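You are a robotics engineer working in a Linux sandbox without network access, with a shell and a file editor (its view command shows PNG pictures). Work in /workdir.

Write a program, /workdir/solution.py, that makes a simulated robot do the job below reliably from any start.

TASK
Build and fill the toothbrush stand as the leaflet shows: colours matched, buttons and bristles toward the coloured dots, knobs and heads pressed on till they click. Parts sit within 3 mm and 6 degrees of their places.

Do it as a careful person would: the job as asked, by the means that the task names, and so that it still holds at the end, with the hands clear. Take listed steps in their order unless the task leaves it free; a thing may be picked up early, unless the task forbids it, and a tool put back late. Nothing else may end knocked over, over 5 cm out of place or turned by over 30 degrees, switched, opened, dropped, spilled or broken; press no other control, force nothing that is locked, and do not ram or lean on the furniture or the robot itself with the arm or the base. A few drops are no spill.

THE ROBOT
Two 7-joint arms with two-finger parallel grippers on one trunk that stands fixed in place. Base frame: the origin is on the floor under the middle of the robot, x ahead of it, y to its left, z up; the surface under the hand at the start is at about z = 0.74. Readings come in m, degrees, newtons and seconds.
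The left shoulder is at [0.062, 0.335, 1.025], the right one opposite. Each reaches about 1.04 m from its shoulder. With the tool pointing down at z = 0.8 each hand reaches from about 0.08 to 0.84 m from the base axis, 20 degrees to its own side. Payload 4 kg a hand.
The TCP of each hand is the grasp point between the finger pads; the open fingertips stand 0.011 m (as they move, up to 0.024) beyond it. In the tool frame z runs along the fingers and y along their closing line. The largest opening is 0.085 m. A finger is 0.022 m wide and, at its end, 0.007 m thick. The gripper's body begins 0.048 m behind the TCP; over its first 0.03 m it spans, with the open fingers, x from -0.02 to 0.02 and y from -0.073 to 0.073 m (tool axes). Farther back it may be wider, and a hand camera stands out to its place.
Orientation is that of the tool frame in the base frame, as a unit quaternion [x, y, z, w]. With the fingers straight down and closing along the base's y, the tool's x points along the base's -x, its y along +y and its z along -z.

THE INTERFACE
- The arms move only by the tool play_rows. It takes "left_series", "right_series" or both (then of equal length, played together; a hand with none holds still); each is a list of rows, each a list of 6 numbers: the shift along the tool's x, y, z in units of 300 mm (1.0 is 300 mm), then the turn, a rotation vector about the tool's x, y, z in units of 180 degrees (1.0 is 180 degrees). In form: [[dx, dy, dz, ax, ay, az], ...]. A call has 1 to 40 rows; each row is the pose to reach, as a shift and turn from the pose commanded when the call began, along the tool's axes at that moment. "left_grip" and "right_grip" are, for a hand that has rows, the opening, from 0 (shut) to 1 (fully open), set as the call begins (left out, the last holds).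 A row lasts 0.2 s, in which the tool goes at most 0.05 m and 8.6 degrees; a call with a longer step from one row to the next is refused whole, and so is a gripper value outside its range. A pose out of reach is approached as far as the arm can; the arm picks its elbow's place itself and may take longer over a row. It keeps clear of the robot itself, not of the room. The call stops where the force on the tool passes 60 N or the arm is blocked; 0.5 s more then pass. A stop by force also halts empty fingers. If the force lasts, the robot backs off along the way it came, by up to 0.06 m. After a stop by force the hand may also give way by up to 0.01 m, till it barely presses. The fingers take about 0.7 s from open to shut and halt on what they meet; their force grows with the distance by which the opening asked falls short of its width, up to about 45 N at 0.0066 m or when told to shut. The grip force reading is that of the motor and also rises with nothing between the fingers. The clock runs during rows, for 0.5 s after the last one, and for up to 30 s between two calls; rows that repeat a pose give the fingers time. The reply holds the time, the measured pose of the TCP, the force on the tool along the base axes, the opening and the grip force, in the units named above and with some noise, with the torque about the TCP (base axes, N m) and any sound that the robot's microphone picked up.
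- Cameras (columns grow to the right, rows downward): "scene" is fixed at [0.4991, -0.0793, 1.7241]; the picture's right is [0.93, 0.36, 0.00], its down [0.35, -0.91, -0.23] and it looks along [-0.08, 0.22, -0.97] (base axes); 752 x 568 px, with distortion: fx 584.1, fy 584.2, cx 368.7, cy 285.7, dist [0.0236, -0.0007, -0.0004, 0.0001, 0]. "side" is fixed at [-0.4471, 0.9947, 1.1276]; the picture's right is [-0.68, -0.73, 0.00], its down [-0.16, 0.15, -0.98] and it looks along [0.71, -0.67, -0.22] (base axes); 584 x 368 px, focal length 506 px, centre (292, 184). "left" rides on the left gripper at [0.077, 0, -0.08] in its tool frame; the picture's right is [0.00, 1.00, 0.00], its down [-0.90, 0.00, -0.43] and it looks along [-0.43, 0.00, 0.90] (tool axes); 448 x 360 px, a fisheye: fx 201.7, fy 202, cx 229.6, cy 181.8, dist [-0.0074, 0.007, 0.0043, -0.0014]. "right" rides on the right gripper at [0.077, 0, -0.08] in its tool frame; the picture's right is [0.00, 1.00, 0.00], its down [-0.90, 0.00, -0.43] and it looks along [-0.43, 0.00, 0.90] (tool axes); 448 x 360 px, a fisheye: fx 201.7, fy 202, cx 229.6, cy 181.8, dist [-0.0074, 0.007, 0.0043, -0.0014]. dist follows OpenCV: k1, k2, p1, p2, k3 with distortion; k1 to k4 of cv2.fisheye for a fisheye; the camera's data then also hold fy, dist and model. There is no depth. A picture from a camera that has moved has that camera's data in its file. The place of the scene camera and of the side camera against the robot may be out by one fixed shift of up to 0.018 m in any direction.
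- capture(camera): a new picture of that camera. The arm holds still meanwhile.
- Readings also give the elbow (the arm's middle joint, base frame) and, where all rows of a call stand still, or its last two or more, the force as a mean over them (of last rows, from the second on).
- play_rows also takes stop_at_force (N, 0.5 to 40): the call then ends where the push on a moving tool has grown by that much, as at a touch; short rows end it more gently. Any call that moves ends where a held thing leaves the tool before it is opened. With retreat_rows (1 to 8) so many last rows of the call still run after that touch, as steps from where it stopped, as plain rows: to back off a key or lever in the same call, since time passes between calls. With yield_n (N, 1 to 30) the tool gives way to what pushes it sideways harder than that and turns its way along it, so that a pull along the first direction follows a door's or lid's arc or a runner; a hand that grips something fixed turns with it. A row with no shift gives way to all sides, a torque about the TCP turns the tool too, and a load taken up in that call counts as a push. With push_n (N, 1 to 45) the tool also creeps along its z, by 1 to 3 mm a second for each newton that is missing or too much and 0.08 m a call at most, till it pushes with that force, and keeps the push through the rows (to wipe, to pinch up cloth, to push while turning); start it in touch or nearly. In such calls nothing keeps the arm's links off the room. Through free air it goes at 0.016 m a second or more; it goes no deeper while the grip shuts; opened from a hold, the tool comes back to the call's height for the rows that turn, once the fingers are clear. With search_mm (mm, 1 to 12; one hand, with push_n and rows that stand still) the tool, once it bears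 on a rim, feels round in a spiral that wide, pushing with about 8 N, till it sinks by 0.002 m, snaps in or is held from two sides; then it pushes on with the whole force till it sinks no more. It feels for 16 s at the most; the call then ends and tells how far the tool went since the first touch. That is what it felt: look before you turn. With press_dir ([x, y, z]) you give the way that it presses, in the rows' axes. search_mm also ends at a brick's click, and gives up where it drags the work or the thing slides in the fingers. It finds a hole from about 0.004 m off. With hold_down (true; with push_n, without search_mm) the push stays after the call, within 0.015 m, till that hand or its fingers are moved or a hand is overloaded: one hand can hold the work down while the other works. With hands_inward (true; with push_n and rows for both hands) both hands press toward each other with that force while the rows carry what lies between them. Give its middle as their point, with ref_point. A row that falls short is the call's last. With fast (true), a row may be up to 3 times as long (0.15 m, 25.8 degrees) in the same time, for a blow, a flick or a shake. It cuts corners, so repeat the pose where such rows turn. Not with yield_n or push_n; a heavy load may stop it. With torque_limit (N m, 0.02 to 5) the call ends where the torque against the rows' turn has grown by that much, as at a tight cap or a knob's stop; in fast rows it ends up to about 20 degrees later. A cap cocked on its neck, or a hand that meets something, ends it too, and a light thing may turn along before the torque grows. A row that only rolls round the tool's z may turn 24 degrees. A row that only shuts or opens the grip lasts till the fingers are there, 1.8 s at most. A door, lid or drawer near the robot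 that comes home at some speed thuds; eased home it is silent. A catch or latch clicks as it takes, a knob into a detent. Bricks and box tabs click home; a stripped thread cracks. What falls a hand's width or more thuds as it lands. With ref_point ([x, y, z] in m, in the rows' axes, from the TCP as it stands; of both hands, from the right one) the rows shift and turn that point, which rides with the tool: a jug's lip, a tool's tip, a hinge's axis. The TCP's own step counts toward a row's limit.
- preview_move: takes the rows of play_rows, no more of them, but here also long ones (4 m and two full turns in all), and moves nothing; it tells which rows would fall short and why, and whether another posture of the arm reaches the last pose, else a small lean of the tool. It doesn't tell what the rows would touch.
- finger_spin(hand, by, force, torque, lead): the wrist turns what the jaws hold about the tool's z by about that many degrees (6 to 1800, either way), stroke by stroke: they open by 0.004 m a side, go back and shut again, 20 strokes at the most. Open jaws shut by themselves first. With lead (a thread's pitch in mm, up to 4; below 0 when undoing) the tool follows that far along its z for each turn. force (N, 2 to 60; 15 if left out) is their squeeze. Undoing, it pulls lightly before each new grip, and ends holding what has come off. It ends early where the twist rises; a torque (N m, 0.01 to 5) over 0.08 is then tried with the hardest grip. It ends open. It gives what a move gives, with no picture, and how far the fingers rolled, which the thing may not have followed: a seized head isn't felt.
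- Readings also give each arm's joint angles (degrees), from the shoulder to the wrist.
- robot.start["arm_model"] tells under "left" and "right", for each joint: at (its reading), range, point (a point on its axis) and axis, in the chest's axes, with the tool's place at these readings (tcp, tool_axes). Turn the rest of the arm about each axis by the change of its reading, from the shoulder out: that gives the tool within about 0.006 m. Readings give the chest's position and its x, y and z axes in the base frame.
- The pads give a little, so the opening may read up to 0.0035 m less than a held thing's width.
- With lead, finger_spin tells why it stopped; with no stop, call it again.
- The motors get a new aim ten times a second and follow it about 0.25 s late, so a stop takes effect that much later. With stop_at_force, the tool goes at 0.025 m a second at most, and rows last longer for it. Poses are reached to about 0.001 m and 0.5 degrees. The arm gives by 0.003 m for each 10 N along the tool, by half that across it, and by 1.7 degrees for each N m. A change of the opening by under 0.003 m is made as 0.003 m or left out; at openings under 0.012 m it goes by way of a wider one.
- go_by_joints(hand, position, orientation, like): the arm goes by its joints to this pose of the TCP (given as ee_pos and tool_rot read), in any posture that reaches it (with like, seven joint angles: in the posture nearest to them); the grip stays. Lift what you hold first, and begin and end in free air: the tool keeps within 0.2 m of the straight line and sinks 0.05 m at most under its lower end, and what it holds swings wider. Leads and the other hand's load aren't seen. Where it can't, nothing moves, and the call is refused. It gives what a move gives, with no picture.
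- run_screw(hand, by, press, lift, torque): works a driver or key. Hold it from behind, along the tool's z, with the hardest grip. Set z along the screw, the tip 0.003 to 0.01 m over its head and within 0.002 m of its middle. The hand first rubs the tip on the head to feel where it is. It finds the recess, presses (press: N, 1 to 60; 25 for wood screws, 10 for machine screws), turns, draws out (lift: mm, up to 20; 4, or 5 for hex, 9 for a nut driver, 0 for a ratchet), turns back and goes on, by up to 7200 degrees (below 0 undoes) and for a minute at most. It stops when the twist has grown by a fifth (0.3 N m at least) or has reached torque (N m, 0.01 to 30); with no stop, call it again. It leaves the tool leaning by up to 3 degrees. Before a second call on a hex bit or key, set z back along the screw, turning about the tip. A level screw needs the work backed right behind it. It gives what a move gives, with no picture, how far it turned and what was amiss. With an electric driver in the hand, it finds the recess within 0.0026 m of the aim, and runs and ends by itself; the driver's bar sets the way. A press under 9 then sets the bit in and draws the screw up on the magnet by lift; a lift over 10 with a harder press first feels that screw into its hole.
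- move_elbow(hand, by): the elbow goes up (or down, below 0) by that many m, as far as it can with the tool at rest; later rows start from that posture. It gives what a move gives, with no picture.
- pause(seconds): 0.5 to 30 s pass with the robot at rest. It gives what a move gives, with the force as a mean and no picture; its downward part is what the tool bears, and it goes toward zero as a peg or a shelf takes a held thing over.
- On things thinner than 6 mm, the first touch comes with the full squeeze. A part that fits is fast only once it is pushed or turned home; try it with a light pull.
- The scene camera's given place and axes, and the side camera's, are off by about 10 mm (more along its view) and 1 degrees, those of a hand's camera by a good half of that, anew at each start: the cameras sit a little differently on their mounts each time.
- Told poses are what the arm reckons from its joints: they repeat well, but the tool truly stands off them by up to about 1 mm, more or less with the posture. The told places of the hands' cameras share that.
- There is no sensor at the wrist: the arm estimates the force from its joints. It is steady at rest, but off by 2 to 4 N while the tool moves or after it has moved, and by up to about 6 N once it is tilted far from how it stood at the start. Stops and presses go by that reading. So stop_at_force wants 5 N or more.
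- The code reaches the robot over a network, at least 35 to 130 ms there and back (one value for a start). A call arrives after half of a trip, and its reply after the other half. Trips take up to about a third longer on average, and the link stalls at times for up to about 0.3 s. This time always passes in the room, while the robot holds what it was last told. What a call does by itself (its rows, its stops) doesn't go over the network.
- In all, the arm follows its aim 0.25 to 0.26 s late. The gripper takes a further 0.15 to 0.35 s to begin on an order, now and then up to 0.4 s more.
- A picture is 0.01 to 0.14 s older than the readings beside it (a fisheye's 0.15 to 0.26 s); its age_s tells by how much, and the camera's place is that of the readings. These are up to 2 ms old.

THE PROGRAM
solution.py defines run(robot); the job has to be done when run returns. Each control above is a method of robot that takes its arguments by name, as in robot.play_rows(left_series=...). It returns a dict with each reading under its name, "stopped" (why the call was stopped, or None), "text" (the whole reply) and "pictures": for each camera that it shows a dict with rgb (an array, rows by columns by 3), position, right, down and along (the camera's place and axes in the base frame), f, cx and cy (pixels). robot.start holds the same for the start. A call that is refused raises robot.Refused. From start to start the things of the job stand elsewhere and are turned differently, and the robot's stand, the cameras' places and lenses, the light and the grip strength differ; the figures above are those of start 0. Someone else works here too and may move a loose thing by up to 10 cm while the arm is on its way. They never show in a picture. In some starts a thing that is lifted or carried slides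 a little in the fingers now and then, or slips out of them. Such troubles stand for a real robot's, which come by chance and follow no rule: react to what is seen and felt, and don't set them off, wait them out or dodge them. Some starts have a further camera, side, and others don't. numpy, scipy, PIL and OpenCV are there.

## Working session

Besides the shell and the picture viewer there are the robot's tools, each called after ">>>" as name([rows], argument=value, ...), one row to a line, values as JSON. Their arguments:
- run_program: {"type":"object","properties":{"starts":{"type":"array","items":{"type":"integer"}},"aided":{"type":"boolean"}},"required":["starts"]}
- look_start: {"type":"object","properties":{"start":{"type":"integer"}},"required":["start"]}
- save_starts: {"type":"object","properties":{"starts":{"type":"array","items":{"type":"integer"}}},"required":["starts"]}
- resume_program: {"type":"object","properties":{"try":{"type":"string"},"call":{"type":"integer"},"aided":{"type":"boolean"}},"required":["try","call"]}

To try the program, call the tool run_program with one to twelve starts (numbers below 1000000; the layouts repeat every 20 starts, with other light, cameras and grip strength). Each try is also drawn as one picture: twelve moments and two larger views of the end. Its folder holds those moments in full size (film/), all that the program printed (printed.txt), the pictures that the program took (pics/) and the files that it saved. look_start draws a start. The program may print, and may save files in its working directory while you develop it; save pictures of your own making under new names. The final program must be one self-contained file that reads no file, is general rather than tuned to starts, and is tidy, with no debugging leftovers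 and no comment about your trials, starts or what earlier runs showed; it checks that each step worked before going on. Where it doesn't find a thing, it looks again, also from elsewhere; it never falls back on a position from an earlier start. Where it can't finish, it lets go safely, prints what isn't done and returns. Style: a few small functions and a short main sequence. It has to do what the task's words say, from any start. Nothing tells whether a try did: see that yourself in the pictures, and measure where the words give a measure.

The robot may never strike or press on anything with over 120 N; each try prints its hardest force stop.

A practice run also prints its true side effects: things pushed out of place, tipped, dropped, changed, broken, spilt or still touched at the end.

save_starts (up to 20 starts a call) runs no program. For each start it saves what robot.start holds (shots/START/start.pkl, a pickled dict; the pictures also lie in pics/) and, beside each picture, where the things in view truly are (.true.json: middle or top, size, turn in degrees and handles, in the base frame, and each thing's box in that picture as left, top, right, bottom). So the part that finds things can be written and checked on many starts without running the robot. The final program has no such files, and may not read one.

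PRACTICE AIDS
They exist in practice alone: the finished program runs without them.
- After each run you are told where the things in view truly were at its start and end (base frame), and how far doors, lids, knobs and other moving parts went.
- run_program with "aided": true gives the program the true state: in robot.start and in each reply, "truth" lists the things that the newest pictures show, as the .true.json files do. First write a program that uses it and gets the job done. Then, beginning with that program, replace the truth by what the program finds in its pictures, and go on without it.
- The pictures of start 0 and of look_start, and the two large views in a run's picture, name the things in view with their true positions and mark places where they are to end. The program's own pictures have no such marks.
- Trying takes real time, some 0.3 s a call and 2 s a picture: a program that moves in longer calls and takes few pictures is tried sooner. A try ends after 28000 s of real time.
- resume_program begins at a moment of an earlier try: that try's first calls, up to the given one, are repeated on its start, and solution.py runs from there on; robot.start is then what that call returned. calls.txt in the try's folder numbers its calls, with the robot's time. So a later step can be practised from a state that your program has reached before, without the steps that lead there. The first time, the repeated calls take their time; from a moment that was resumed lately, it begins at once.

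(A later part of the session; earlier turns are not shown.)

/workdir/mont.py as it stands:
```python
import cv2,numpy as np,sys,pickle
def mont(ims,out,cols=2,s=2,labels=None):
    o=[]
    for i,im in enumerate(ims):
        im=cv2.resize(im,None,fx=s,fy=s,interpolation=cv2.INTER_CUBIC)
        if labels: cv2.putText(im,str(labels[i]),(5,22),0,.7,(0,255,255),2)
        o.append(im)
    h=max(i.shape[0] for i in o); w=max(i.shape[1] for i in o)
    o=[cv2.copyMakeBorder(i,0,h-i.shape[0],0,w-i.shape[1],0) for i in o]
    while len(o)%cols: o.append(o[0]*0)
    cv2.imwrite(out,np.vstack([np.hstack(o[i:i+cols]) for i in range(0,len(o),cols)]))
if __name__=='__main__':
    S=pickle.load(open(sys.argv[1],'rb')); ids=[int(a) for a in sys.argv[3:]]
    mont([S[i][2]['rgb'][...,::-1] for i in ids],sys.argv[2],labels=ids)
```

```bash
cd /workdir && cat src/e_arm.py src/f_bench.py src/g_job.py
```

```text
# ------------------------------------------------------------------ the arms
# An aim is the TCP's place and its yaw, lean and roll from pointing straight down.

DOWN = Rotation.from_quat([0, 1, 0, 0])
PARK_JOINTS = [-12.5, 2, 0, 94.5, 0, 83.5, 122.5]
JOINT_GIVE = np.array([1.13e-3, 1.13e-3, 1.13e-3, 1.7e-3, 0, 0, 0])  # rad for each N m
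LOOSE_TOP = TABLE + 0.115


def hand_pose(aim):
    return rigid(aim[:3], Rotation.from_euler("ZYX", aim[3:], degrees=True) * DOWN)


def wrist_of(hand):
    return spot_of(hand) - 0.309 * hand[:3, 2]


def headroom(spots, tops, hang, reach=0.1):
    """For each spot the TCP's height at which the hand, and what hangs from it, clear everything."""
    away = np.maximum(norm(spots[:, None, :2] - tops[:, :2], axis=2) - reach, 0)
    return np.maximum((tops[:, 2] - 2 * away).max(1), LOOSE_TOP) + 0.015 + hang


def clearance(hand, opening, points):
    """The least distance between the hand's bulk and the points."""
    half = opening / MM / 2
    boxes = np.array([[-11, 11, half + 9, -13, finger_length(opening) / MM], [-11, 11, half + 20, -13, -2],
                      [-14, 14, min(half + 38, 74), -50, -12], [-20, 20, min(half + 38, 74), -83, -48],
                      [0, 101, 25, -115, -78], [-56, 79, 46, -330, -83]])
    x, y, z = apply(inv(hand), points).T[..., None] / MM
    outside = np.maximum([np.maximum(boxes[:, 0] - x, x - boxes[:, 1]), abs(y) - boxes[:, 2],
                          np.maximum(boxes[:, 3] - z, z - boxes[:, 4])], 0)
    return norm(outside, axis=0).min(initial=100) * MM


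class Arm:
    def __init__(self, robot, side):
        self.robot, self.side, self.sign = robot, side, 1 if side == "left" else -1
        self.shoulder = np.array([0.06, 0.33 * self.sign, 1.025])
        self.home = np.array([0.38, 0.4 * self.sign, 1.1, 70 * self.sign, 0, 0])
        self.reply, self.aim, self.calls = robot.start, self.home, 0
        self.aim = self.aim_for(self.pose())
        self.mount, self.gains, self.base = np.zeros(6), None, None

    def reading(self, name):
        return self.reply[f"{self.side}_{name}"]

    def pose(self):
        return rigid(self.reading("ee_pos"), Rotation.from_quat(self.reading("tool_rot")))

    def heard(self, sound):
        return any(line.startswith("heard") and sound in line for line in self.reply["text"].splitlines())

    def aim_for(self, hand):
        """The aim for a pose, with the yaw that lies within the wrist's range."""
        angles = (Rotation.from_matrix(hand[:3, :3]) * DOWN).as_euler("ZYX", degrees=True)
        middle = 0.9 * (bearing(wrist_of(hand) - self.shoulder) + 180 * self.sign) + 0.1 * self.aim[3]
        return np.r_[spot_of(hand), middle + wrap(angles[0] - middle), angles[1:]]

    def error(self):
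        error = self.aim_for(self.pose()) - self.aim
        return np.r_[error[:3], wrap(error[3:])]

    def play(self, waypoints, opening=None, **options):
        """Go through the waypoints. Rows count from the commanded pose, so its estimate is kept up to date."""
        aims = []
        for a, b in zip([self.aim, *waypoints], waypoints):
            count = int(max(norm(b[:3] - a[:3]) / 0.04, norm(b[3:] - a[3:]) / 7.5)) + 1
            aims += list(np.linspace(a, b, count + 1)[1:])
        if opening is not None:
            options[f"{self.side}_grip"] = min(1.0, opening / 0.085)
        for chunk in np.array_split(aims, len(aims) // 22 + 1):
            steps = [inv(hand_pose(self.aim)) @ hand_pose(aim) for aim in chunk]
            rows = [[*spot_of(step) / 0.3, *Rotation.from_matrix(step[:3, :3]).as_rotvec() / np.pi] for step in steps]
            self.reply, self.aim = self.robot.play_rows(**{f"{self.side}_series": rows}, **options), chunk[-1]
            if self.reply["stopped"] or "push_n" in options:
                self.aim, self.calls = self.aim + self.error(), 1
                return
            if not options and "out of reach" not in self.reply["text"]:
                self.calls += 1
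                self.aim = self.aim + max(0.15, 1 / self.calls) * self.error()

    def go(self, *waypoints):
        """Move through free air."""
        self.play(waypoints)
        if self.reply["stopped"] or norm(self.error()[:3]) > 0.02:
            raise Trouble(f"the {self.side} hand did not arrive: {self.reply['stopped'] or 'out of reach'}")

    def travel(self, hand, tops, hang=0.026, reach=0.1):
        """Go up, over everything on the way, and down to the pose."""
        start, end = self.aim, self.aim_for(hand)
        path = np.linspace(start, end, int(norm(end[:2] - start[:2]) / 0.035) + 2)
        heights = np.maximum(headroom(path, tops, hang, reach), path[:, 2])
        path[:, 2] = np.minimum(np.maximum.accumulate(heights), np.maximum.accumulate(heights[::-1])[::-1])
        self.go(*path, end)

    def feel(self, hand, force=6):
        """Go slowly toward the pose until something is touched; returns by how much the hand stays above it."""
        self.play([self.aim_for(hand)], stop_at_force=force)
        return self.pose()[2, 3] - hand[2, 3]

    def grip(self, opening):
        self.play([self.aim], opening)

    def search(self):
        """Feel round for the hole while pushing down."""
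        self.play([self.aim] * 3, push_n=10, search_mm=4, press_dir=list(-self.pose()[2, :3]))

    def give(self):
        """How the TCP shifts and turns for each newton that pushes it up."""
        model = self.robot.start["arm_model"][self.side]
        frame, axes, points = np.eye(4), [], []
        for axis, point, angle in zip(model["axis"], model["point"], np.subtract(self.reading("joint angles"), model["at"])):
            axes.append(frame[:3, :3] @ axis)
            points.append(apply(frame, np.array(point)))
            frame = frame @ nudged(np.eye(4), np.r_[0, 0, 0, np.multiply(axis, angle)], upright(point))
        jacobian = np.hstack([np.cross(axes, apply(frame, np.array(model["tcp"])) - points), axes]).T
        give = (jacobian * JOINT_GIVE) @ jacobian[2] + [0, 0, 0.3e-3, 0, 0, 0]
        return np.r_[give[:3], np.degrees(give[3:])]

    def press(self, force, sink):
        """Press straight down, leaning against the way in which the arm gives."""
        hand, step = hand_pose(self.aim), -self.give() * (force + 12) - [0, 0, sink, 0, 0, 0]
        end = self.aim_for(nudged(hand, step, upright(spot_of(hand))))
        self.play(np.linspace(self.aim, end, int(-step[2] / 0.004) + 2)[1:], stop_at_force=force)

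    def park(self):
        """Rise, go to the arm's own side and straighten its posture."""
        self.play([np.r_[self.aim[:2], max(self.aim[2], 1.06), self.aim[3:]]])
        orientation = Rotation.from_matrix(hand_pose(self.home)[:3, :3]).as_quat()
        self.reply = self.robot.go_by_joints(hand=self.side, position=list(self.home[:3]),
                                             orientation=list(orientation), like=PARK_JOINTS)
        self.aim, self.calls = self.home, 3

    def look(self):
        self.reply = self.robot.pause(seconds=0.5)
        picture = self.robot.capture(camera=self.side)["pictures"][self.side]
        if self.gains is None:
            self.gains = white_balance(picture)
        return View(picture, self.mount, self.gains, self.pose(), self.reading("width"))

    def look_from(self, x, y, z, yaw=0, lean=0):
        """Take a picture from there; the yaw counts toward the arm's own side and grows if the wrist needs it."""
        least = self.sign * bearing([x, y] - self.shoulder[:2]) + 20
        self.play([np.array([x, y, z, self.sign * max(yaw, least), lean, 0])])
        return self.look()

    def strain(self, hand, opening, points, height):
        """How awkward a pose and the rise from it to that height are; infinite where they cannot be done."""
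        wrist = wrist_of(hand) - self.shoulder
        spans = norm([wrist, wrist + (height - hand[2, 3]) * UP], axis=1)
        room = min(spans.min() - 0.25, 0.728 - spans.max(), self.sign * hand[1, 3] + 0.24)
        gap = clearance(hand, opening, points) if room > 0 else 0
        if gap < 0.001:
            return np.inf
        twist = abs(wrap(yaw_of(hand) + 180 - bearing(wrist)))
        return 0.02 / min(room + 0.003, 0.08) + 0.02 / min(gap, 0.02) + max(0, 20 - twist) / 5


# ------------------------------------------------------------------ the bench

# Places to look from: the first on the table, the others from the base and toward the arm's own side.
FIRST_LOOKS = ((0.45, 0.05), (0.4, 0.22), (0.56, 0.22))
CLOSE_LOOKS = ((0.01, 0, 0.96, 0, -5), (0.05, -0.06, 0.875, 0, -10), (0.04, 0.06, 0.875, 15, 0),
               (0.03, 0.05, 0.875, 70, 0), (-0.01, 0.03, 0.875, 130, 0), (0.02, 0, 0.875, 10, -25), (0, 0, 1.06, 0, -10))
WIDE_LOOKS = ((0.1, 0.1, 1.08, 0, -10), (-0.05, 0.2, 1.08, 0, 0), (-0.05, 0.38, 1.08, 0, 0), (0.11, 0.35, 1.08, 0, -5))
SEARCH_ORDER = ("handle", "head", "rail", "post", "cup", "beaker", "timer", "tube", "knob")

Plan = namedtuple("Plan", "cost arm grip turn")


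def grip_on(kind, yaw, lean):
    """The hand's pose in a part's frame."""
    return hand_pose([0, 0, kind.pinch * MM, yaw, lean, 0]) @ upright([0, 0, -kind.depth * MM])


def opening_for(kind):
    return (kind.width + (12 if kind.rack else 18)) * MM


class Bench:
    """What is known of the things on the table, and the arms that work there."""

    def __init__(self, robot):
        self.arms = [Arm(robot, side) for side in ("left", "right")]
        self.parts = [Part(name, colour) for name in KINDS for colour in
                      (COLOURS if name in ("cup", "handle", "head") else [None] * (2 if name in ("post", "knob") else 1))]
        self.active = self.base = self.stations = None
        self.fixtures, self.racks = [], []

    def named(self, name):
        return [part for part in self.parts if part.name == name]

    def call(self, arm):
        """Make room for this arm."""
        if self.active not in (None, arm):
            self.active.park()
        self.active = arm

    def tops(self, but=None, racks=True):
        """Points on the upper surfaces of all that stands on the table."""
        parts = [part.tops() for part in self.parts if part is not but and part.pose is not None]
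        return np.vstack(self.fixtures + parts + (self.racks if racks else []))

    def tour(self, arm, looks):
        self.call(arm)
        x, y, _ = spot_of(self.base)
        return [arm.look_from(x + dx, y + arm.sign * dy, *rest) for dx, dy, *rest in looks]

    def find_base(self, arm):
        """Find the base and, by looking at it from many sides, how the arm's camera sits."""
        self.call(arm)
        for x, y in FIRST_LOOKS:
            dots = find_dots(arm.look_from(x, arm.sign * y, 1.08, 0, -5), [x, arm.sign * y], (0.25, 0.35), 0.003)
            if dots is not None:
                self.base, self.stations = base_from_dots(dots)
                arm.mount, arm.base = calibrate(self.tour(arm, CLOSE_LOOKS), self.base, self.stations)
                self.base = arm.base
                return
        raise Trouble("the base is not found")

    def find(self, part, views, middle, half, step=0.004):
        """Look for a part on the free table round a spot; returns whether it is seen."""
        spots = grid([*middle[:2], self.base[2, 3] - BASE_HEIGHT + part.kind.rest * MM], half, step)
        room = cKDTree(self.tops(part, racks=False)[:, :2]).query(spots[:, :2])[0]
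        spots = spots[room > np.clip(0.7 * part.kind.steps[0][0], 8, 14) * MM]
        pose = locate(views, part, spots) if len(spots) else None
        if pose is not None:
            part.pose = pose
        return pose is not None

    def find_all(self, parts, views):
        for part in sorted(parts, key=lambda part: SEARCH_ORDER.index(part.name)):
            self.find(part, views, spot_of(self.base) + [0.02, 0, 0], (0.32, 0.62))

    def survey(self):
        """Find the base, the leaflet and the parts, and give each part its site."""
        for arm in self.arms:
            arm.park()
        views = []
        for arm in self.arms:
            self.find_base(arm)
            views += self.tour(arm, WIDE_LOOKS)
        self.fixtures.append(apply(self.base, grid([0, 0, 0], (66, 148), 10) * MM))
        leaflet = find_leaflet(views, self.base)
        if leaflet is not None:
            sheet = [on_leaflet(share, y) for share in np.linspace(0, 1, 21) for y in range(-210, 211, 12)]
            self.fixtures.append(apply(leaflet, np.array(sheet) * MM))
        self.find_all(self.parts, views)
        found = [part for part in self.parts if part.pose is not None]
        self.racks = [posed(ring(28, part.kind.rack - part.kind.rest), part.pose)[0] for part in found if part.kind.rack]
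        for part in self.parts:
            part.site = (BACK_X, self.stations.get(part.colour, 0))
            if part.name in FRONT_POCKETS:
                part.site = (FRONT_X, FRONT_POCKETS[part.name][0])
        for name in ("post", "knob"):
            pair = sorted(self.named(name), key=lambda part: 0 if part.pose is None else -part.pose[1, 3])
            for part, y in zip(pair, POST_SITES):
                part.site = (BACK_X, y)

    def goal(self, part, base):
        return base @ upright(np.array([*part.site, part.kind.seat]) * MM)

    def strains(self, part, pose, hang):
        """For each arm, lean and yaw, how awkward it is to hold the part at that pose."""
        tops = self.tops(part)
        height = headroom(spot_of(pose)[None], tops, hang)[0]
        floor = pose[2, 3] + 0.012 if pose[2, 3] > TABLE + 0.006 else TABLE
        near = tops[norm(tops[:, :2] - pose[:2, 3], axis=1) < 0.17]
        columns = np.vstack([near - drop * UP for drop in np.arange(0, 0.25, 0.012)])
        columns = columns[columns[:, 2] > max(floor, pose[2, 3] + (part.kind.pinch - 40) * MM)]
        return {(arm, lean, yaw): arm.strain(pose @ grip_on(part.kind, yaw, lean), opening_for(part.kind), columns, height)
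                for arm in self.arms for lean in (0, -12, 12, -24, 24) for yaw in part.kind.grips}

    def plan(self, part):
        """The easiest way for one hand to take the part and put it in its place."""
        kind = part.kind
        hang = (kind.pinch + kind.depth) * MM
        picks, puts = self.strains(part, part.pose, hang), self.strains(part, self.goal(part, self.base), hang)
        plans = [(cost + puts[arm, lean, end] + abs(lean) / 25 + 0.2 * (arm is not self.active) + abs(wrap(end - yaw)) / 900,
                  arm, yaw, lean, end)
                 for (arm, lean, yaw), cost in picks.items() for end in kind.grips if (end - yaw) % kind.period == 0]
        cost, arm, yaw, lean, end = min(plans, key=lambda plan: plan[0])
        if cost == np.inf:
            raise Trouble("no hand can take it to its place")
        return Plan(cost, arm, grip_on(kind, yaw, lean), upright(yaw=end - yaw))


# ------------------------------------------------------------------ the job

def hover(bench, arm, hand):
    """Stand safely above a pose and take a picture."""
    tops = bench.tops()
    arm.travel(raised(hand, headroom(spot_of(hand)[None], tops, 0.03)[0] - hand[2, 3]), tops)
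    return arm.look()


def relocate(bench, part, view):
    """Find the part anew: where it was, then nearby, then on the whole table."""
    near = 0.1 if part.name == "rail" else 0.008
    if bench.find(part, [view], spot_of(part.pose), near, 0.002) or bench.find(part, [view], spot_of(part.pose), near + 0.12):
        return
    part.pose = None
    bench.find_all([part], [view for arm in bench.arms for view in bench.tour(arm, WIDE_LOOKS)])
    if part.pose is None:
        raise Trouble("it is not found")


def approach(bench, part):
    """Bring a hand over the part, until a picture from there confirms where it is; returns the plan."""
    plan = bench.plan(part)
    for _ in range(6):
        arm, before = plan.arm, part.pose
        bench.call(arm)
        arm.grip(opening_for(part.kind))
        relocate(bench, part, hover(bench, arm, part.pose @ plan.grip))
        plan = bench.plan(part)
        change = inv(before) @ part.pose
        if plan.arm is arm is bench.active and norm(spot_of(change)) < 0.012 and abs(wrap(yaw_of(change), part.kind.period)) < 15:
            return plan
    raise Trouble("it is not where the pictures showed it")


def take(bench, part, plan):
    """Grip the part; returns its pose in the hand's frame."""
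    arm, hand = plan.arm, part.pose @ plan.grip
    arm.go(arm.aim_for(raised(hand, arm.aim[2] - hand[2, 3])))
    if arm.feel(hand, 7) > 0.003 and arm.feel(hand, 7) > 0.003:
        raise Trouble("something is in the fingers' way")
    arm.grip(0.0335 if part.name == "tube" else 0)
    if abs(arm.reading("width") - part.kind.width * MM) > (0.0062 if part.name == "tube" else 0.003):
        raise Trouble("the fingers missed it")
    hold = inv(arm.pose()) @ part.pose
    hold[1, 3] = 0
    return hold


def seen_in_hand(view, part, hold):
    """The part's pose in the hand's frame, as the picture shows it."""
    pivot = view.hand @ upright([0, 0, part.kind.depth * MM])
    spread = (2, 0.2, 1, 0.2, 1, 4 if part.name in ("handle", "head") else 0.2)
    pose, support = fit_pose([view], part.outline, view.hand @ hold, spread, pivot)
    return inv(view.hand) @ pose if support > 0.4 else hold


def seen_goal(bench, part, view, base):
    """The part's place, as the picture shows it."""
    goal = bench.goal(part, base)
    if part.name == "head":
        handle = next(other for other in bench.named("handle") if other.colour == part.colour)
        pose, support = fit_pose([view], handle.body, handle.pose, (0.3, 0.3, 0.1, 1, 1, 0.1))
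        goal[:2, 3] = apply(pose if support > 0.4 else handle.pose, 0.15 * UP)[:2]
        return goal
    base, support = fit_pose([view], lambda eye: BASE_MARKS, base, (0.7, 0.7, 0.1, 0.02, 0.02, 0.1))
    return bench.goal(part, base) if support > 0.4 else goal


def insert(arm, part, hand):
    """Lower the held part until it sits, feeling for the way in wherever it is caught."""
    kind = part.kind
    arm.go(arm.aim_for(raised(hand, (kind.lead + 8) * MM)))
    for _ in range(3):
        gap = arm.feel(raised(hand, -0.004)) - 0.004
        if gap < kind.slack * MM:
            break
        arm.search()
        hand = raised(hand_pose(arm.aim), hand[2, 3] - arm.aim[2])
    else:
        raise Trouble("it does not go in")
    if part.name in ("knob", "head"):
        for force in (30, 38, 40):
            if arm.heard("snap"):
                return
            arm.press(force, max(0, arm.aim[2] - hand[2, 3]))
        if not arm.heard("snap"):
            raise Trouble("it does not click")


def put(bench, part, plan, hold):
    """Carry the part to its place, put it in and let go."""
    arm, kind = plan.arm, part.kind
    over = raised(bench.goal(part, arm.base) @ plan.turn @ inv(hold), (kind.lead + 28) * MM)
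    arm.travel(over, bench.tops(part), (kind.pinch + kind.depth) * MM, max(0.1, (kind.steps[0][0] + 15) * MM))
    view = arm.look()
    hold = seen_in_hand(view, part, hold)
    goal = seen_goal(bench, part, view, arm.base) @ plan.turn
    insert(arm, part, goal @ inv(hold))
    arm.grip(opening_for(kind))
    part.pose = goal


def confirm(bench, part, arm):
    """Look at the part in its place."""
    view = hover(bench, arm, hand_pose(arm.aim))
    spread = (0.3, 0.3, 0.1, 1, 1, 4) if part.name == "handle" else (2, 2, 0.1, 0.05, 0.05, 4)
    pose, support = fit_pose([view], part.outline, part.pose, spread)
    part.placed = True
    if support > 0.4:
        part.pose = pose


def install(bench, part):
    plan = approach(bench, part)
    put(bench, part, plan, take(bench, part, plan))
    confirm(bench, part, plan.arm)


def run(robot):
    bench = Bench(robot)
    try:
        bench.survey()
        for part in bench.parts:
            install(bench, part)
    except (Trouble, robot.Refused) as trouble:
        print(f"Stopped: {trouble}")
    bench.active.park()
```

```bash
cd /workdir && cat dev.py off.py build.py t20.py truth.py; ls; ls runs
```

```text
"""Development wrapper: logs calls, fits and pictures of main.py"""
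import sys,pickle,time,traceback,numpy as np
import main as M
np.set_printoptions(suppress=True,precision=1,linewidth=220)
LOG=[];VIEWS=[];EV=[];STATE={'clock':0,'n':0,'truth':None}
def log(*a): LOG.append('%4d %4.0f '%(STATE['n'],STATE['clock'])+' '.join(str(x) for x in a))
def ps(p):
    if p is None: return 'None'
    t=M.Rotation.from_matrix(p[:3,:3]).as_euler('ZYX',degrees=True); return f'{p[:3,3]*1e3}{t}'
def vid(v): return getattr(v,'id',-1)
class Proxy:
    def __init__(s,r): s._r=r; s.start=r.start; s.Refused=r.Refused
    def __getattr__(s,n):
        f=getattr(s._r,n)
        def g(**k):
            try: r=f(**k)
            except s.Refused as e: log('REFUSED',n,e); raise
            STATE['n']+=1; STATE['clock']=r.get('clock',STATE['clock'])
            if n=='capture': STATE['pic']=dict(r['pictures'][k['camera']]); STATE['truth']=r.get('truth')
            else:
                h='left' if 'left_series' in k or k.get('hand')=='left' else 'right' if 'right_series' in k or k.get('hand')=='right' else None
                ex=[x[:110] for x in r['text'].split('\n') if not x.startswith(('left_','right_','chest','clock')) and 'joints allow' not in x]
                ex=[x.replace('the force on the tool changed by as much as was asked','TOUCH').split('; the comm')[0] for x in ex]
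                if h: log('   ',h[0],n[:4],{a:(round(b,3) if np.isscalar(b) else '') for a,b in k.items() if not a.endswith('series') and a not in('hand','position','orientation','like')} or '',np.array(r[h+'_ee_pos'])*1e3,'F',np.array(r[h+'_wrist_force']),'w%.1f g%.0f'%(r[h+'_width']*1e3,r[h+'_grasp_force']),'q347',np.array(r[h+'_joint angles'])[[2,3,6]].round(),ex or '')
                elif ex: log('    pause',ex)
            return r
        return g
def hook(owner,name,after,before=None):
    if not hasattr(owner,name): return
    f=getattr(owner,name)
    def g(*a,**k):
        if before: before(*a,**k)
        try: r=f(*a,**k)
        except M.Trouble as e:
            if not getattr(e,'seen',0): e.seen=1; log('TROUBLE in',name,e); NOTES.append('%s@%d:%s'%(STATE.get('part'),STATE['n'],e))
            raise
        if after: after(r,*a,**k)
        return r
    setattr(owner,name,g)
NOTES=[]
def onlook(v,arm): v.id=len(VIEWS); VIEWS.append((arm.side,STATE['pic'],arm.gains,v.hand,v.opening,STATE['truth'])); log('  view',v.id,arm.side)
def onfit(r,views,outline,guess,spread,pivot=None,**k):
    nm=str(getattr(outline,'__self__','marks'))+'.'+outline.__name__
    piv=guess if pivot is None else pivot; d=M.inv(piv)@r[0]@M.inv(guess)@piv
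    EV.append((nm,[vid(v) for v in views],guess,r[0],r[1],sys._getframe(2).f_code.co_name))
    log('  fit',sys._getframe(2).f_code.co_name,nm,[vid(v) for v in views],'sup %.2f'%r[1],'d',d[:3,3]*1e3,M.Rotation.from_matrix(d[:3,:3]).as_rotvec(degrees=True),'->',r[0][:3,3]*1e3,'%.1f'%M.yaw_of(r[0]))
def onplan(r,b,part,*a,**k): log('  plan',part,'%.1f'%r.cost,r.arm.side,'grip',r.arm.aim_for(part.pose@r.grip)[3:5].round(),'turn %.0f'%M.yaw_of(r.turn))
def oninstall(b,part,*a): STATE['part']=str(part); log('=====',part,ps(part.pose))
def onbench(r,b,*a): STATE['bench']=b
hook(M.Arm,'look',onlook); hook(M,'fit_pose',onfit); hook(M.Bench,'plan',onplan); hook(M,'install',None,oninstall); hook(M.Bench,'__init__',onbench)
hook(M,'calibrate',lambda r,*a:log('calib',r[0][:3]*1e3,r[0][3:],ps(r[1])))
hook(M.Arm,'search',lambda r,a,*x:NOTES.append('%s@%d:search'%(STATE.get('part'),STATE['n'])))
for n in ('approach','take','put','insert','confirm','relocate','seen_in_hand','hover'): hook(M,n,None)
def run(robot):
    t=time.process_time()
    try: M.run(Proxy(robot))
    except Exception: log(traceback.format_exc()); print(traceback.format_exc()[-600:])
    open('log.txt','w').write('\n'.join(LOG)+'\n')
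    b=STATE['bench']
    pickle.dump(dict(views=VIEWS,ev=EV,mounts={a.side:a.mount for a in b.arms},bases={a.side:a.base for a in b.arms},parts=[(p.name,p.colour,p.pose,p.placed) for p in b.parts]),open('dev.pkl','wb'))
    print('cpu %.0f clock %.0f placed %d'%(time.process_time()-t,STATE['clock'],sum(p.placed for p in b.parts)),'; '.join(NOTES)[:900])
import build,importlib,pickle,time,numpy as np,cv2
from main import *
import main
from truth import things
from mont import mont
np.set_printoptions(suppress=True,precision=2,linewidth=200)
def mk(shot,mount=np.zeros(6),gains=None):
    h,r,pic,tag=shot
    return View(pic,mount,white_balance(pic) if gains is None else gains,rigid(r[h+'_ee_pos'],Rotation.from_quat(r[h+'_tool_rot'])),r[h+'_width'])
def load(run): return pickle.load(open(f'runs/{run}/shots.pkl','rb'))
def truebase(s): return np.array([t for t in things(s%20) if t['name']=='red toothbrush handle'][0]['centre'][:2])-[.5,.355]+[.418,.15]
def draw(v,P,box=None,col=(0,255,255),im=None,n=450,pad=12):
    uv=v.project(P)
    if box is None: c=(uv.max(0)+uv.min(0))/2; r=max(np.ptp(uv,axis=0))/2+pad; box=(c[0]-r,c[1]-r,r*2); 
    s=n/box[2]
    if im is None: im=cv2.warpAffine(np.clip(v.rgb[...,::-1],0,255).astype(np.uint8),np.array([[s,0,-box[0]*s],[0,s,-box[1]*s]]),(n,n),flags=cv2.INTER_CUBIC)
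    for p,o in zip(uv,v.shows(uv)): cv2.circle(im,tuple(((p-box[:2])*s*16).astype(int)),20,col if o else (255,0,255),-1,cv2.LINE_AA,4)
    return im
def drawpart(v,part,pose,**k): return draw(v,posed(part.outline(apply(inv(pose),v.eye)/MM),pose)[0],**k)
class Run:
    def __init__(s,name):
        s.d=pickle.load(open(f'runs/{name}/dev.pkl','rb')); s.ev=s.d['ev']; s.c={}
    def v(s,i):
        if i not in s.c:
            side,pic,g,hand,op,tr=s.d['views'][i]; s.c[i]=View(pic,s.d['mounts'][side],g,hand,op); s.c[i].truth=tr; s.c[i].id=i
        return s.c[i]
    def raw(s,i): return np.clip(s.v(i).rgb[...,::-1],0,255).astype(np.uint8)
    def fit(s,i,nm=''):
        return [e for e in s.ev if i in e[1] and nm in e[0]][-1]
def partof(nm):
    w=nm.split('.')[0].split(); return Part(w[-1],w[0] if len(w)>1 else None)
if __name__=='__main__':
    import sys
    r=Run(sys.argv[1]); ims=[]; lab=[]
    for a in sys.argv[2:]:
        if a.endswith('r'): ims.append(r.raw(int(a[:-1])))
        else:
            i=int(a); e=[e for e in r.ev if i in e[1] and not e[0].startswith('marks')][-1]; ims.append(drawpart(r.v(i),partof(e[0]),e[3],n=360))
        lab.append(a)
    mont(ims,'v/a.png',cols=min(4,len(ims)),s=1,labels=lab)
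import glob
open('main.py','w').write(''.join(open(f).read() for f in sorted(glob.glob('src/*.py'))).rstrip('\n')+'\n')
from off import *
import sys
C=pickle.load(open('calib.pkl','rb'))
class R: pass
for s in map(int,sys.argv[1:]):
    S=load(f'014_start{s}'); r=R(); r.start=pickle.load(open(f'shots/{s}/start.pkl','rb'))
    V=[mk(S[i],C[s,S[i][0]][0],C[s,S[i][0]][2]) for i in (2,3,4,11,12,13)]
    b=Bench(r)
    for a in b.arms: a.park=lambda:None
    def fb(arm): b.base=arm.base=C[s,arm.side][1]; b.stations=dict(zip(['purple','red','green','blue'],STATIONS))
    b.find_base=fb; b.tour=lambda arm,l:V[:3] if arm.sign>0 else V[3:]
    t=time.time(); b.survey(); print(s,'%.1fs'%(time.time()-t),'leaflet',b.fixtures[-1][17]*1e3 if len(b.fixtures)>1 else None)
    T=things(s); out=[]
    for p in b.parts:
        nm={'tube':'toothpaste'}.get(p.name,p.name); tr=[x for x in T if x['name'].endswith(nm) and (p.colour is None or x['name'].startswith(p.colour))]
        if p.pose is None: out.append(f'{p} MISSING'); continue
        o=f'{str(p)[:1]}{p.name[:3]}'
        if tr:
            x=min(tr,key=lambda x:norm(x['centre'][:2]-p.pose[:2,3])); o+=' %.0f'%(norm(x['centre'][:2]-p.pose[:2,3])*1e3)
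            if p.kind.period>15: o+='/%.0f'%wrap(yaw_of(p.pose)-x['yaw']-90,p.kind.period)
        else: o+=' y%.0f'%wrap(yaw_of(p.pose))
        out.append(o)
    print('  ',', '.join(out)); out=[]; t=time.time()
    for p in b.parts:
        if p.pose is None: continue
        try:
            pl=b.plan(p); b.active=pl.arm; a=pl.arm.aim_for(p.pose@pl.grip); p.pose=b.goal(p,b.base)@pl.turn; e=pl.arm.aim_for(p.pose@pl.grip)
            out.append('%s%s %.1f%s%.0f>%.0f/%.0f'%(str(p)[0],p.name[:3],pl.cost,pl.arm.side[0],a[3],e[3],a[4]))
        except Trouble: out.append(f'{p} NOPLAN'); p.pose=b.goal(p,b.base)
    print('  ','%.0fs'%(time.time()-t),', '.join(out))
import json,glob,pickle,numpy as np
def things(s):
    out=[]
    for f in glob.glob(f'shots/{s}/pics/*.true.json'):
        for t in json.load(open(f))['things']:
            if not any(o['name']==t['name'] and o['centre']==t['centre'] for o in out): out.append(t)
    return sorted(out,key=lambda t:t['name'])
if __name__=='__main__':
    import collections
    D=collections.defaultdict(list)
    for s in range(20):
        d=pickle.load(open(f'shots/{s}/start.pkl','rb'))
        print(s,d['left_ee_pos'],d['left_tool_rot'],d['right_ee_pos'],d['right_tool_rot'],d['chest position'],d['chest axes'][0],list(d['pictures']),d['pictures']['scene']['position'],d['pictures']['scene']['f'],d['pictures']['left']['f'],d['pictures']['right']['f'])
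        for t in things(s): D[t['name']].append((s,t))
    for n,l in D.items():
        c=np.array([t['centre'] for s,t in l])
        print(n,len(l),c.min(0),c.max(0),set(tuple(t['size']) for s,t in l),set(tuple(t['foot_top_z']) for s,t in l))
        print('   yaw',[int(t['yaw']) for s,t in l])
__pycache__
build.py
calib.pkl
dev.py
devlib.py
geo.py
kin.py
main.py
mech.py
mont.py
mount0l.npy
mount0r.npy
off.py
pics
runs
shots
solution.py
src
start0
t1.py
t10.py
t11.py
t12.py
t13.py
t14.py
t15.py
t16.py
t17.py
t18.py
t1l.py
t2.py
t20.py
t3.py
t4.py
t5.py
t6.py
t7.py
t8.py
t9.py
truth.py
v
002_start8
003_start0
004_start0
005_start0
006_start0
007_start0
008_start0
009_start0
010_start0
011_start0
012_start0
013_start0
014_start0
014_start1
014_start2
014_start3
014_start4
014_start5
014_start6
014_start7
014_start8
014_start9
015_start0
015_start2
```

```bash
cd /workdir && grep -v '^ *[0-9]* *[0-9]*     [lr] play  ' runs/015_start2/log.txt | cut -c1-230 | head -150
```

```text
   2    8     l go_b  [ 379.7  400.2 1100.4] F [-1.6 -2.6 -0.7] w85.1 g0 q347 [ 10.  95. 123.] 
   4   11     r go_b  [ 379.3 -400.5 1100. ] F [0.5 1.9 1.1] w85.1 g0 q347 [ -4.  94. 123.] 
   7   16   view 0 left
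  10   19   view 1 left
  13   21   view 2 left
  16   24   view 3 left
  19   27   view 4 left
  22   30   view 5 left
  25   35   view 6 left
  28   38   view 7 left
  28   38 calib [ 4.   2.6 10. ] [ 0.1  0.2 -0.1] [417.4  50.7 758.5][0. 0. 0.]
  31   42   view 8 left
  34   45   view 9 left
  37   48   view 10 left
  40   52   view 11 left
  42   56     l go_b  [ 379.6  400.5 1100.3] F [ 0.1 -1.8  0.2] w85.1 g0 q347 [  4.  94. 123.] 
  45   59   view 12 right
  48   62   view 13 right
  51   64   view 14 right
  54   67   view 15 right
  57   70   view 16 right
  60   73   view 17 right
  63   78   view 18 right
  66   81   view 19 right
  66   81 calib [-2.6 -1.   4.4] [-0.6 -0.3 -0.1] [417.4  51.  758.3][0. 0. 0.]
  69   84   view 20 right
  72   87   view 21 right
  75   90   view 22 right
  78   92   view 23 right
  78   92   fit find_leaflet marks.<lambda> [8, 9, 10, 11, 20, 21, 22, 23] sup 0.98 d [13.6  1.1 -2. ] [ 0.1 -2.3  0.7] -> [651.   31.1 738. ] -3.3
  78   92   fit locate red handle.body [11, 10, 20] sup 0.89 d [-1.9  0.7  0. ] [ -0.    0.  -17.3] -> [499.4 255.6 744.3] -17.3
  78   92   fit locate red handle.outline [11, 10, 20] sup 0.85 d [0.2 0.1 0. ] [0.  0.  8.7] -> [499.5 255.8 744.3] 35.4
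  78   92   fit locate green handle.body [11, 10, 8] sup 0.87 d [2.4 2.1 0. ] [ -0.   -0.  -15.8] -> [499.7 429.1 744.3] -15.8
  78   92   fit locate green handle.outline [11, 10, 8] sup 0.78 d [ 0.2  0.1 -0. ] [ -0.   -0.  -12.1] -> [499.9 429.3 744.3] 0.1
  78   92   fit locate blue handle.body [9, 11, 8] sup 0.83 d [ 2.1 -1.7  0. ] [ 0.   0.  -3.4] -> [499.4 313.3 744.3] -3.4
  78   92   fit locate blue handle.outline [9, 11, 8] sup 0.83 d [0.2 0.2 0. ] [0.  0.  6.6] -> [499.6 313.5 744.4] 15.2
  78   92   fit locate purple handle.body [10, 8, 21] sup 0.82 d [1.5 0.2 0. ] [-0.   0.   0.2] -> [498.9 371.2 744.4] 0.2
  78   92   fit locate purple handle.outline [10, 8, 21] sup 0.78 d [-0.  0.  0.] [ -0.    0.  -14.8] -> [498.9 371.2 744.4] -2.6
  78   92   fit locate red head.body [23, 8, 20] sup 0.99 d [-0.1  0.9 -0. ] [0. 0. 1.] -> [ 505.3 -152.1  749.3] 1.0
  78   92   fit locate red head.outline [23, 8, 20] sup 0.97 d [ 0.1  0.1 -1.8] [-0. -0. -1.] -> [ 505.3 -152.   747.5] 8.0
  78   92   fit locate green head.body [20, 21, 9] sup 0.96 d [-0.6  1.  -0. ] [ 0.   0.  -0.1] -> [ 504.7 -248.   749.3] -0.1
  78   92   fit locate green head.outline [20, 21, 9] sup 0.92 d [ 0.1 -0.6 -2. ] [-0.  -0.   0.9] -> [ 505.  -248.6  747.2] 16.8
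  78   92   fit locate blue head.body [20, 21, 23] sup 0.94 d [-0.2  0.5 -0. ] [ 0.   0.  -0.1] -> [ 505.1 -200.6  749.3] -0.1
  78   92   fit locate blue head.outline [20, 21, 23] sup 0.94 d [ 0.3  0.2 -3.2] [-0.   0.   0.3] -> [ 505.5 -200.5  746.1] -11.7
  78   92   fit locate purple head.body [20, 22, 9] sup 0.93 d [-0.5  0.5 -0. ] [ 0.   0.  -0.1] -> [ 504.8 -296.5  749.3] -0.1
  78   92   fit locate purple head.outline [20, 22, 9] sup 0.95 d [ 0.2  0.1 -2.4] [-0.  -0.  -0.2] -> [ 505.  -296.5  746.8] -32.3
  78   92   fit locate rail.body [8, 9, 10, 11, 20, 21, 22, 23] sup 0.90 d [ 1.   1.3 -1.7] [ 0.  0. -1.] -> [261.1  49.4 738.6] 10.8
  78   92   fit locate post.body [20, 9, 22] sup 0.76 d [-0.6  1.8 -0. ] [-0. -0. -0.] -> [ 404.7 -219.2  744.3] -0.0
  78   92   fit locate post.outline [20, 9, 22] sup 0.82 d [ 0.1 -0.4 -2.2] [ 0.  -0.  -4.5] -> [ 404.8 -219.7  742.1] -0.5
  78   92   fit locate post.body [23, 21, 22] sup 0.78 d [-0.3 -1.1 -0. ] [ 0. -0.  0.] -> [ 405.  -158.1  744.3] 0.0
  78   92   fit locate post.outline [23, 21, 22] sup 0.76 d [ 0.1  0.  -0. ] [ 0. -0.  0.] -> [ 405.1 -158.1  744.3] 0.1
  78   92   fit locate red cup.body [10, 9, 21] sup 0.76 d [ 2.1  1.  -0. ] [-0.   0.   0.5] -> [231.5 372.  740.3] 0.5
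  78   92   fit locate green cup.body [9, 8, 11] sup 0.74 d [-0.8  0.8 -0. ] [-0.  -0.  -7.3] -> [420.6 363.8 740.3] -7.3
  78   92   fit locate blue cup.body [8, 9, 11] sup 0.67 d [-0.8 -3.1 -0. ] [ 0.   0.  -8.4] -> [424.6 479.9 740.3] -8.4
  78   92   fit locate purple cup.body [8, 20, 11] sup 0.79 d [ 0.5  0.2 -1.2] [ 0.  -0.  -0.8] -> [401.9 263.2 739.2] -0.8
  78   92   fit locate beaker.body [8, 11, 20] sup 0.86 d [-1.3  1.1 -0. ] [0.  0.  1.5] -> [580.  296.  740.3] 1.5
  78   92   fit locate timer.body [23, 20, 21] sup 0.94 d [ 0.9 -1.1 -2.3] [-0.  0. -0.] -> [ 458.3 -262.1  738. ] -0.0
  78   92   fit locate tube.body [23, 8, 21] sup 0.95 d [ 4.3 -3.4  0. ] [-0.  -0.   0.2] -> [581.7 -92.4 740.3] 0.2
  78   92   fit locate tube.outline [23, 8, 21] sup 0.83 d [0.4 0.2 0. ] [-0.   0.   2.2] -> [582.1 -92.1 740.4] 10.4
  78   92   fit locate knob.body [8, 20, 21] sup 0.93 d [ 3.4 -1.2 -0. ] [-0.  -0.   0.1] -> [552.7  -2.2 740.3] 0.1
  78   92   fit locate knob.body [21, 22, 9] sup 0.88 d [-1.7 -1.  -0. ] [0.  0.  0.3] -> [ 275.6 -178.   740.3] 0.3
  78   92 ===== red cup [231.5 372.  740.3][ 0.5  0.  -0. ]
  78   92   plan red cup 3.7 left grip [196. -24.] turn 0
  80  107     r go_b  [ 379.6 -399.9 1099.9] F [ 1.   1.8 -0.9] w85.1 g0 q347 [  2.  95. 123.] 
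  81  109     l play {'left_grip': 0.659} [ 380.1  399.9 1100. ] F [ 0.2 -0.8 -0.8] w56.3 g0 q347 [  4.  94. 123.] 
  85  115   view 24 left
  85  115   fit locate red cup.body [24] sup 0.98 d [ 4.   0.5 -0. ] [-0.   0.  -4.8] -> [231.5 372.5 740.3] -4.8
  85  115   plan red cup 3.5 left grip [190. -24.] turn 0
  87  122     l play {'stop_at_force': 7} [238.9 373.8 775.6] F [-0.7 -0.1 -0.6] w56.3 g0 q347 [  2. 133.   3.] 
  88  124     l play {'left_grip': 0.0} [239.  373.8 775.8] F [-0.8 -0.1 -0.1] w38.1 g40 q347 [  2. 133.   3.] 
  91  129   view 25 left
  91  129   fit seen_in_hand red cup.outline [25] sup 0.92 d [-0.9 -0.5  1.3] [ 0.  0. -0.] -> [452.3  25.1 786.5] -0.0
  91  129   fit seen_goal marks.<lambda> [25] sup 0.69 d [-0.6 -0.4 -0. ] [-0.  -0.  -0.1] -> [416.8  50.3 758.5] -0.1
  93  132     l play {'stop_at_force': 6} [462.3  26.1 785.4] F [-1.3 -0.6  1.9] w38.1 g40 q347 [ -6.  74. -37.] ['stopped in row 1 (left hand): TOUCH']
  94  133     l play {'left_grip': 0.659} [462.3  26.1 785.4] F [-1.2 -0.7  1.3] w55.7 g0 q347 [ -6.  74. -37.] 
  97  135   view 26 left
  97  135   fit confirm red cup.outline [26] sup 0.85 d [ 1.6 -0.2 -0. ] [0.  0.  6.7] -> [454.4  24.  748.5] 6.6
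  97  135 ===== green cup [420.6 363.8 740.3][-7.3 -0.  -0. ]
  97  135   plan green cup 3.1 left grip [338. -12.] turn -60
  98  136     l play {'left_grip': 0.659} [462.   25.4 899.6] F [-1.1  0.6 -2.9] w55.7 g0 q347 [ -6.  69. -40.] 
 102  143   view 27 left
 102  143   fit locate green cup.body [27] sup 0.99 d [ 1.3 -0.8  0. ] [-0. -0.  0.] -> [419.9 365.  740.3] 0.0
 102  143   plan green cup 3.1 left grip [330. -12.] turn -45
 104  151     l play {'stop_at_force': 7} [416.2 366.8 777.2] F [-1.7  0.  -0.6] w55.7 g0 q347 [  2. 132. -85.] 
 105  153     l play {'left_grip': 0.0} [416.  367.1 777.3] F [-2.4 -0.6 -0.1] w37.8 g41 q347 [  2. 132. -85.] 
 108  158   view 28 left
 108  158   fit seen_in_hand green cup.outline [28] sup 0.85 d [-0.  -0.6  0.1] [ 0.   0.1 -0. ] -> [452.   76.6 786.6] -45.2
 108  158   fit seen_goal marks.<lambda> [28] sup 0.88 d [-0.6 -0.4  0. ] [ 0. -0. -0.] -> [416.8  50.3 758.5] -0.0
 110  160     l play {'stop_at_force': 6} [451.7  80.6 784.9] F [ 0.5 -0.1  1.3] w37.8 g41 q347 [   4.  112. -106.] ['stopped in row 1 (left hand): TOUCH']
 111  162     l play {'left_grip': 0.659} [451.7  80.6 784.8] F [ 0.6 -0.3  0.6] w56.3 g0 q347 [   4.  112. -106.] 
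 114  164   view 29 left
 114  164   fit confirm green cup.outline [29] sup 0.86 d [-0.2 -0.1 -0. ] [ 0. -0.  1.] -> [452.7  76.4 748.5] -44.1
 114  164 ===== blue cup [424.6 479.9 740.3][-8.4  0.   0. ]
 114  164   plan blue cup 2.5 left grip [322.   0.] turn -45
 115  165     l play {'left_grip': 0.659} [451.2  80.5 900.2] F [ 1.2 -0.7  0.2] w56.3 g0 q347 [  12.  106. -115.] 
 118  170   view 30 left
 118  170   fit locate blue cup.body [30] sup 1.00 d [-2.5  1.6  0. ] [0. 0. 0.] -> [424.  481.5 740.3] 0.0
 118  170   plan blue cup 2.5 left grip [315.   0.] turn -30
 120  178     l play {'stop_at_force': 7} [424.  481.5 777.1] F [-0.6  0.3 -2.2] w56.3 g0 q347 [ 23. 117. -86.] 
 121  180     l play {'left_grip': 0.0} [424.  481.4 777.4] F [-0.5  0.3 -2.2] w37.1 g41 q347 [ 23. 117. -86.] 
 124  185   view 31 left
 124  185   fit seen_in_hand blue cup.outline [31] sup 0.78 d [ 0.8 -0.7 -0.6] [0.  0.3 0. ] -> [452.7 128.8 787.6] -29.7
 124  185   fit seen_goal marks.<lambda> [31] sup 0.59 d [-0.3 -0.5 -0. ] [-0. -0. -0.] -> [417.1  50.3 758.5] -0.0
 126  188     l play {'stop_at_force': 6} [454.4 127.9 785.2] F [-1.3  0.4 -0.2] w37.1 g40 q347 [  13.  107. -119.] ['stopped in row 1 (left hand): TOUCH']
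 127  189     l play {'left_grip': 0.659} [454.4 127.9 785.2] F [-1.3  0.3 -0.5] w56.3 g0 q347 [  13.  107. -119.] 
 130  192   view 32 left
 130  192   fit confirm blue cup.outline [32] sup 0.98 d [ 1.1  0.1 -0. ] [0. 0. 0.] -> [454.1 127.8 748.5] -30.0
 130  192 ===== purple cup [401.9 263.2 739.2][-0.8 -0.   0. ]
 130  192   plan purple cup 2.5 left grip [299.   0.] turn -30
 131  192     l play {'left_grip': 0.659} [453.5 128.9 900. ] F [-0.4 -1.  -0.4] w56.3 g0 q347 [  17.  101. -122.] 
 134  196   view 33 left
 134  196   fit locate purple cup.body [33] sup 0.94 d [-0.7 -0.   0. ] [ 0.  0. -0.] -> [401.1 263.2 740.3] -0.0
 134  196   plan purple cup 2.5 left grip [300.   0.] turn -30
 136  204     l play {'stop_at_force': 7} [400.5 263.  776.1] F [-2.1 -0.7 -1. ] w56.3 g0 q347 [  15.  126. -110.] 
 137  206     l play {'left_grip': 0.0} [400.3 262.8 776.1] F [-1.8 -0.6 -0.2] w38.1 g41 q347 [  15.  125. -110.] 
 140  211   view 34 left
 140  211   fit seen_in_hand purple cup.outline [34] sup 0.85 d [ 0.4 -0.6 -0.4] [ 0.   0.9 -0. ] -> [451.9 -27.  786.9] -29.7
 140  211   fit seen_goal marks.<lambda> [34] sup 1.00 d [-0.5 -0.3  0. ] [-0.  0. -0.] -> [416.9  50.5 758.5] -0.0
 142  213     l play {'stop_at_force': 6} [453.5 -27.3 784.2] F [-0.3 -1.4 -0.7] w38.1 g41 q347 [  10.   88. -123.] ['stopped in row 1 (left hand): TOUCH']
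 143  215     l play {'left_grip': 0.659} [452.9 -27.9 784.3] F [-0.2 -0.9 -0.8] w57.0 g0 q347 [  10.   88. -123.] 
 146  217   view 35 left
 146  217   fit confirm purple cup.outline [35] sup 0.93 d [ 0.8 -0.1 -0. ] [ 0.   0.  -0.1] -> [453.4 -28.1 748.5] -30.1
 146  217 ===== post [ 404.8 -219.7  742.1][-0.5 -0.  -0. ]
 146  217   plan post 2.8 right grip [-91.  -0.] turn 0
 148  232     l go_b  [ 380.4  399.6 1099.9] F [-0.2 -0.9 -1.6] w57.0 g0 q347 [  4.  95. 123.] 
 149  233     r play {'right_grip': 0.4} [ 379.8 -399.8 1100.1] F [0.6 0.7 0.9] w33.9 g0 q347 [  2.  94. 123.] 
 152  238   view 36 right
 152  238   fit locate post.body [36] sup 0.83 d [ 2.   3.7 -0. ] [-0.   0.  -0.2] -> [ 404.9 -220.   744.3] -0.2
 152  238   fit locate post.outline [36] sup 0.79 d [ 0.8 -0.   0. ] [ 0.  -0.   3.3] -> [ 404.9 -219.2  744.3] 91.2
 152  238   plan post 2.5 right grip [-89.   0.] turn 0
 154  242     r play {'stop_at_force': 7} [ 404.8 -219.5  820.2] F [ 0.3 -0.1  1.3] w33.9 g0 q347 [ -7. 120.  68.] 
 155  244     r play {'right_grip': 0.0} [ 404.8 -219.5  820.3] F [-0.1 -0.2  0.8] w22.1 g40 q347 [ -7. 120.  68.] 
 159  250   view 37 right
 159  250   fit seen_in_hand post.outline [37] sup 0.93 d [-0.  -0.5  0.5] [-0.   0.8 -0. ] -> [454.2 -76.9 786.1] -0.0
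 159  250   fit seen_goal marks.<lambda> [37] sup 0.83 d [ 0.2  0.  -0. ] [-0.  0. -0.] -> [417.6  51.  758.3] -0.0
 161  253     r play {'stop_at_force': 6} [454.5 -77.8 824.7] F [2.5 1.4 1.5] w22.1 g41 q347 [  7. 100. -27.] ['stopped in row 1 (right hand): TOUCH']
 162  254     r play {'right_grip': 0.4} [453.3 -77.  824.4] F [0.8 0.9 0.6] w33.6 g0 q347 [  7.  99. -27.] 
 165  256   view 38 right
 165  256   fit confirm post.outline [38] sup 0.88 d [ 0.4 -0.5 -0. ] [ 0.  -0.  -0.4] -> [454.  -77.5 748.3] -0.4
 165  256 ===== post [ 405.1 -158.1  744.3][ 0.1 -0.   0. ]
 165  256   plan post 2.7 left grip [180.   0.] turn 0
 167  267     r go_b  [ 380.5 -400.1 1099. ] F [2.1 1.1 0.3] w33.6 g0 q347 [  6.  95. 123.] 
 168  268     l play {'left_grip': 0.4} [ 380.5  399.6 1100. ] F [ 1.  -0.1 -1.5] w33.6 g0 q347 [  4.  95. 123.] 
 171  273   view 39 left
 171  273   fit locate post.body [39] sup 0.31 d [-1.9  1.7  0. ] [-0. -0.  0.] -> [ 397.2 -158.4  744.3] 0.0
 171  273   fit locate post.outline [39] sup 0.33 d [0.5 0.1 0. ] [-0.  -0.   0.1] -> [ 397.2 -158.   744.3] 84.1
 171  273   fit locate post.body [39] sup 0.68 d [ 3.2 -0.1 -0. ] [0. 0. 0.] -> [ 404.3 -158.2  744.3] 0.0
 171  273   fit locate post.outline [39] sup 0.67 d [ 0.1 -0.1  0. ] [-0.  -0.   1.1] -> [ 404.4 -158.1  744.3] 85.1
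 171  273   plan post 2.5 left grip [265.   0.] turn 0
 173  280     l play {'stop_at_force': 7} [ 406.4 -158.8  821.2] F [-0.2 -1.8 -0.6] w33.6 g0 q347 [  35.   70. -120.] 
```

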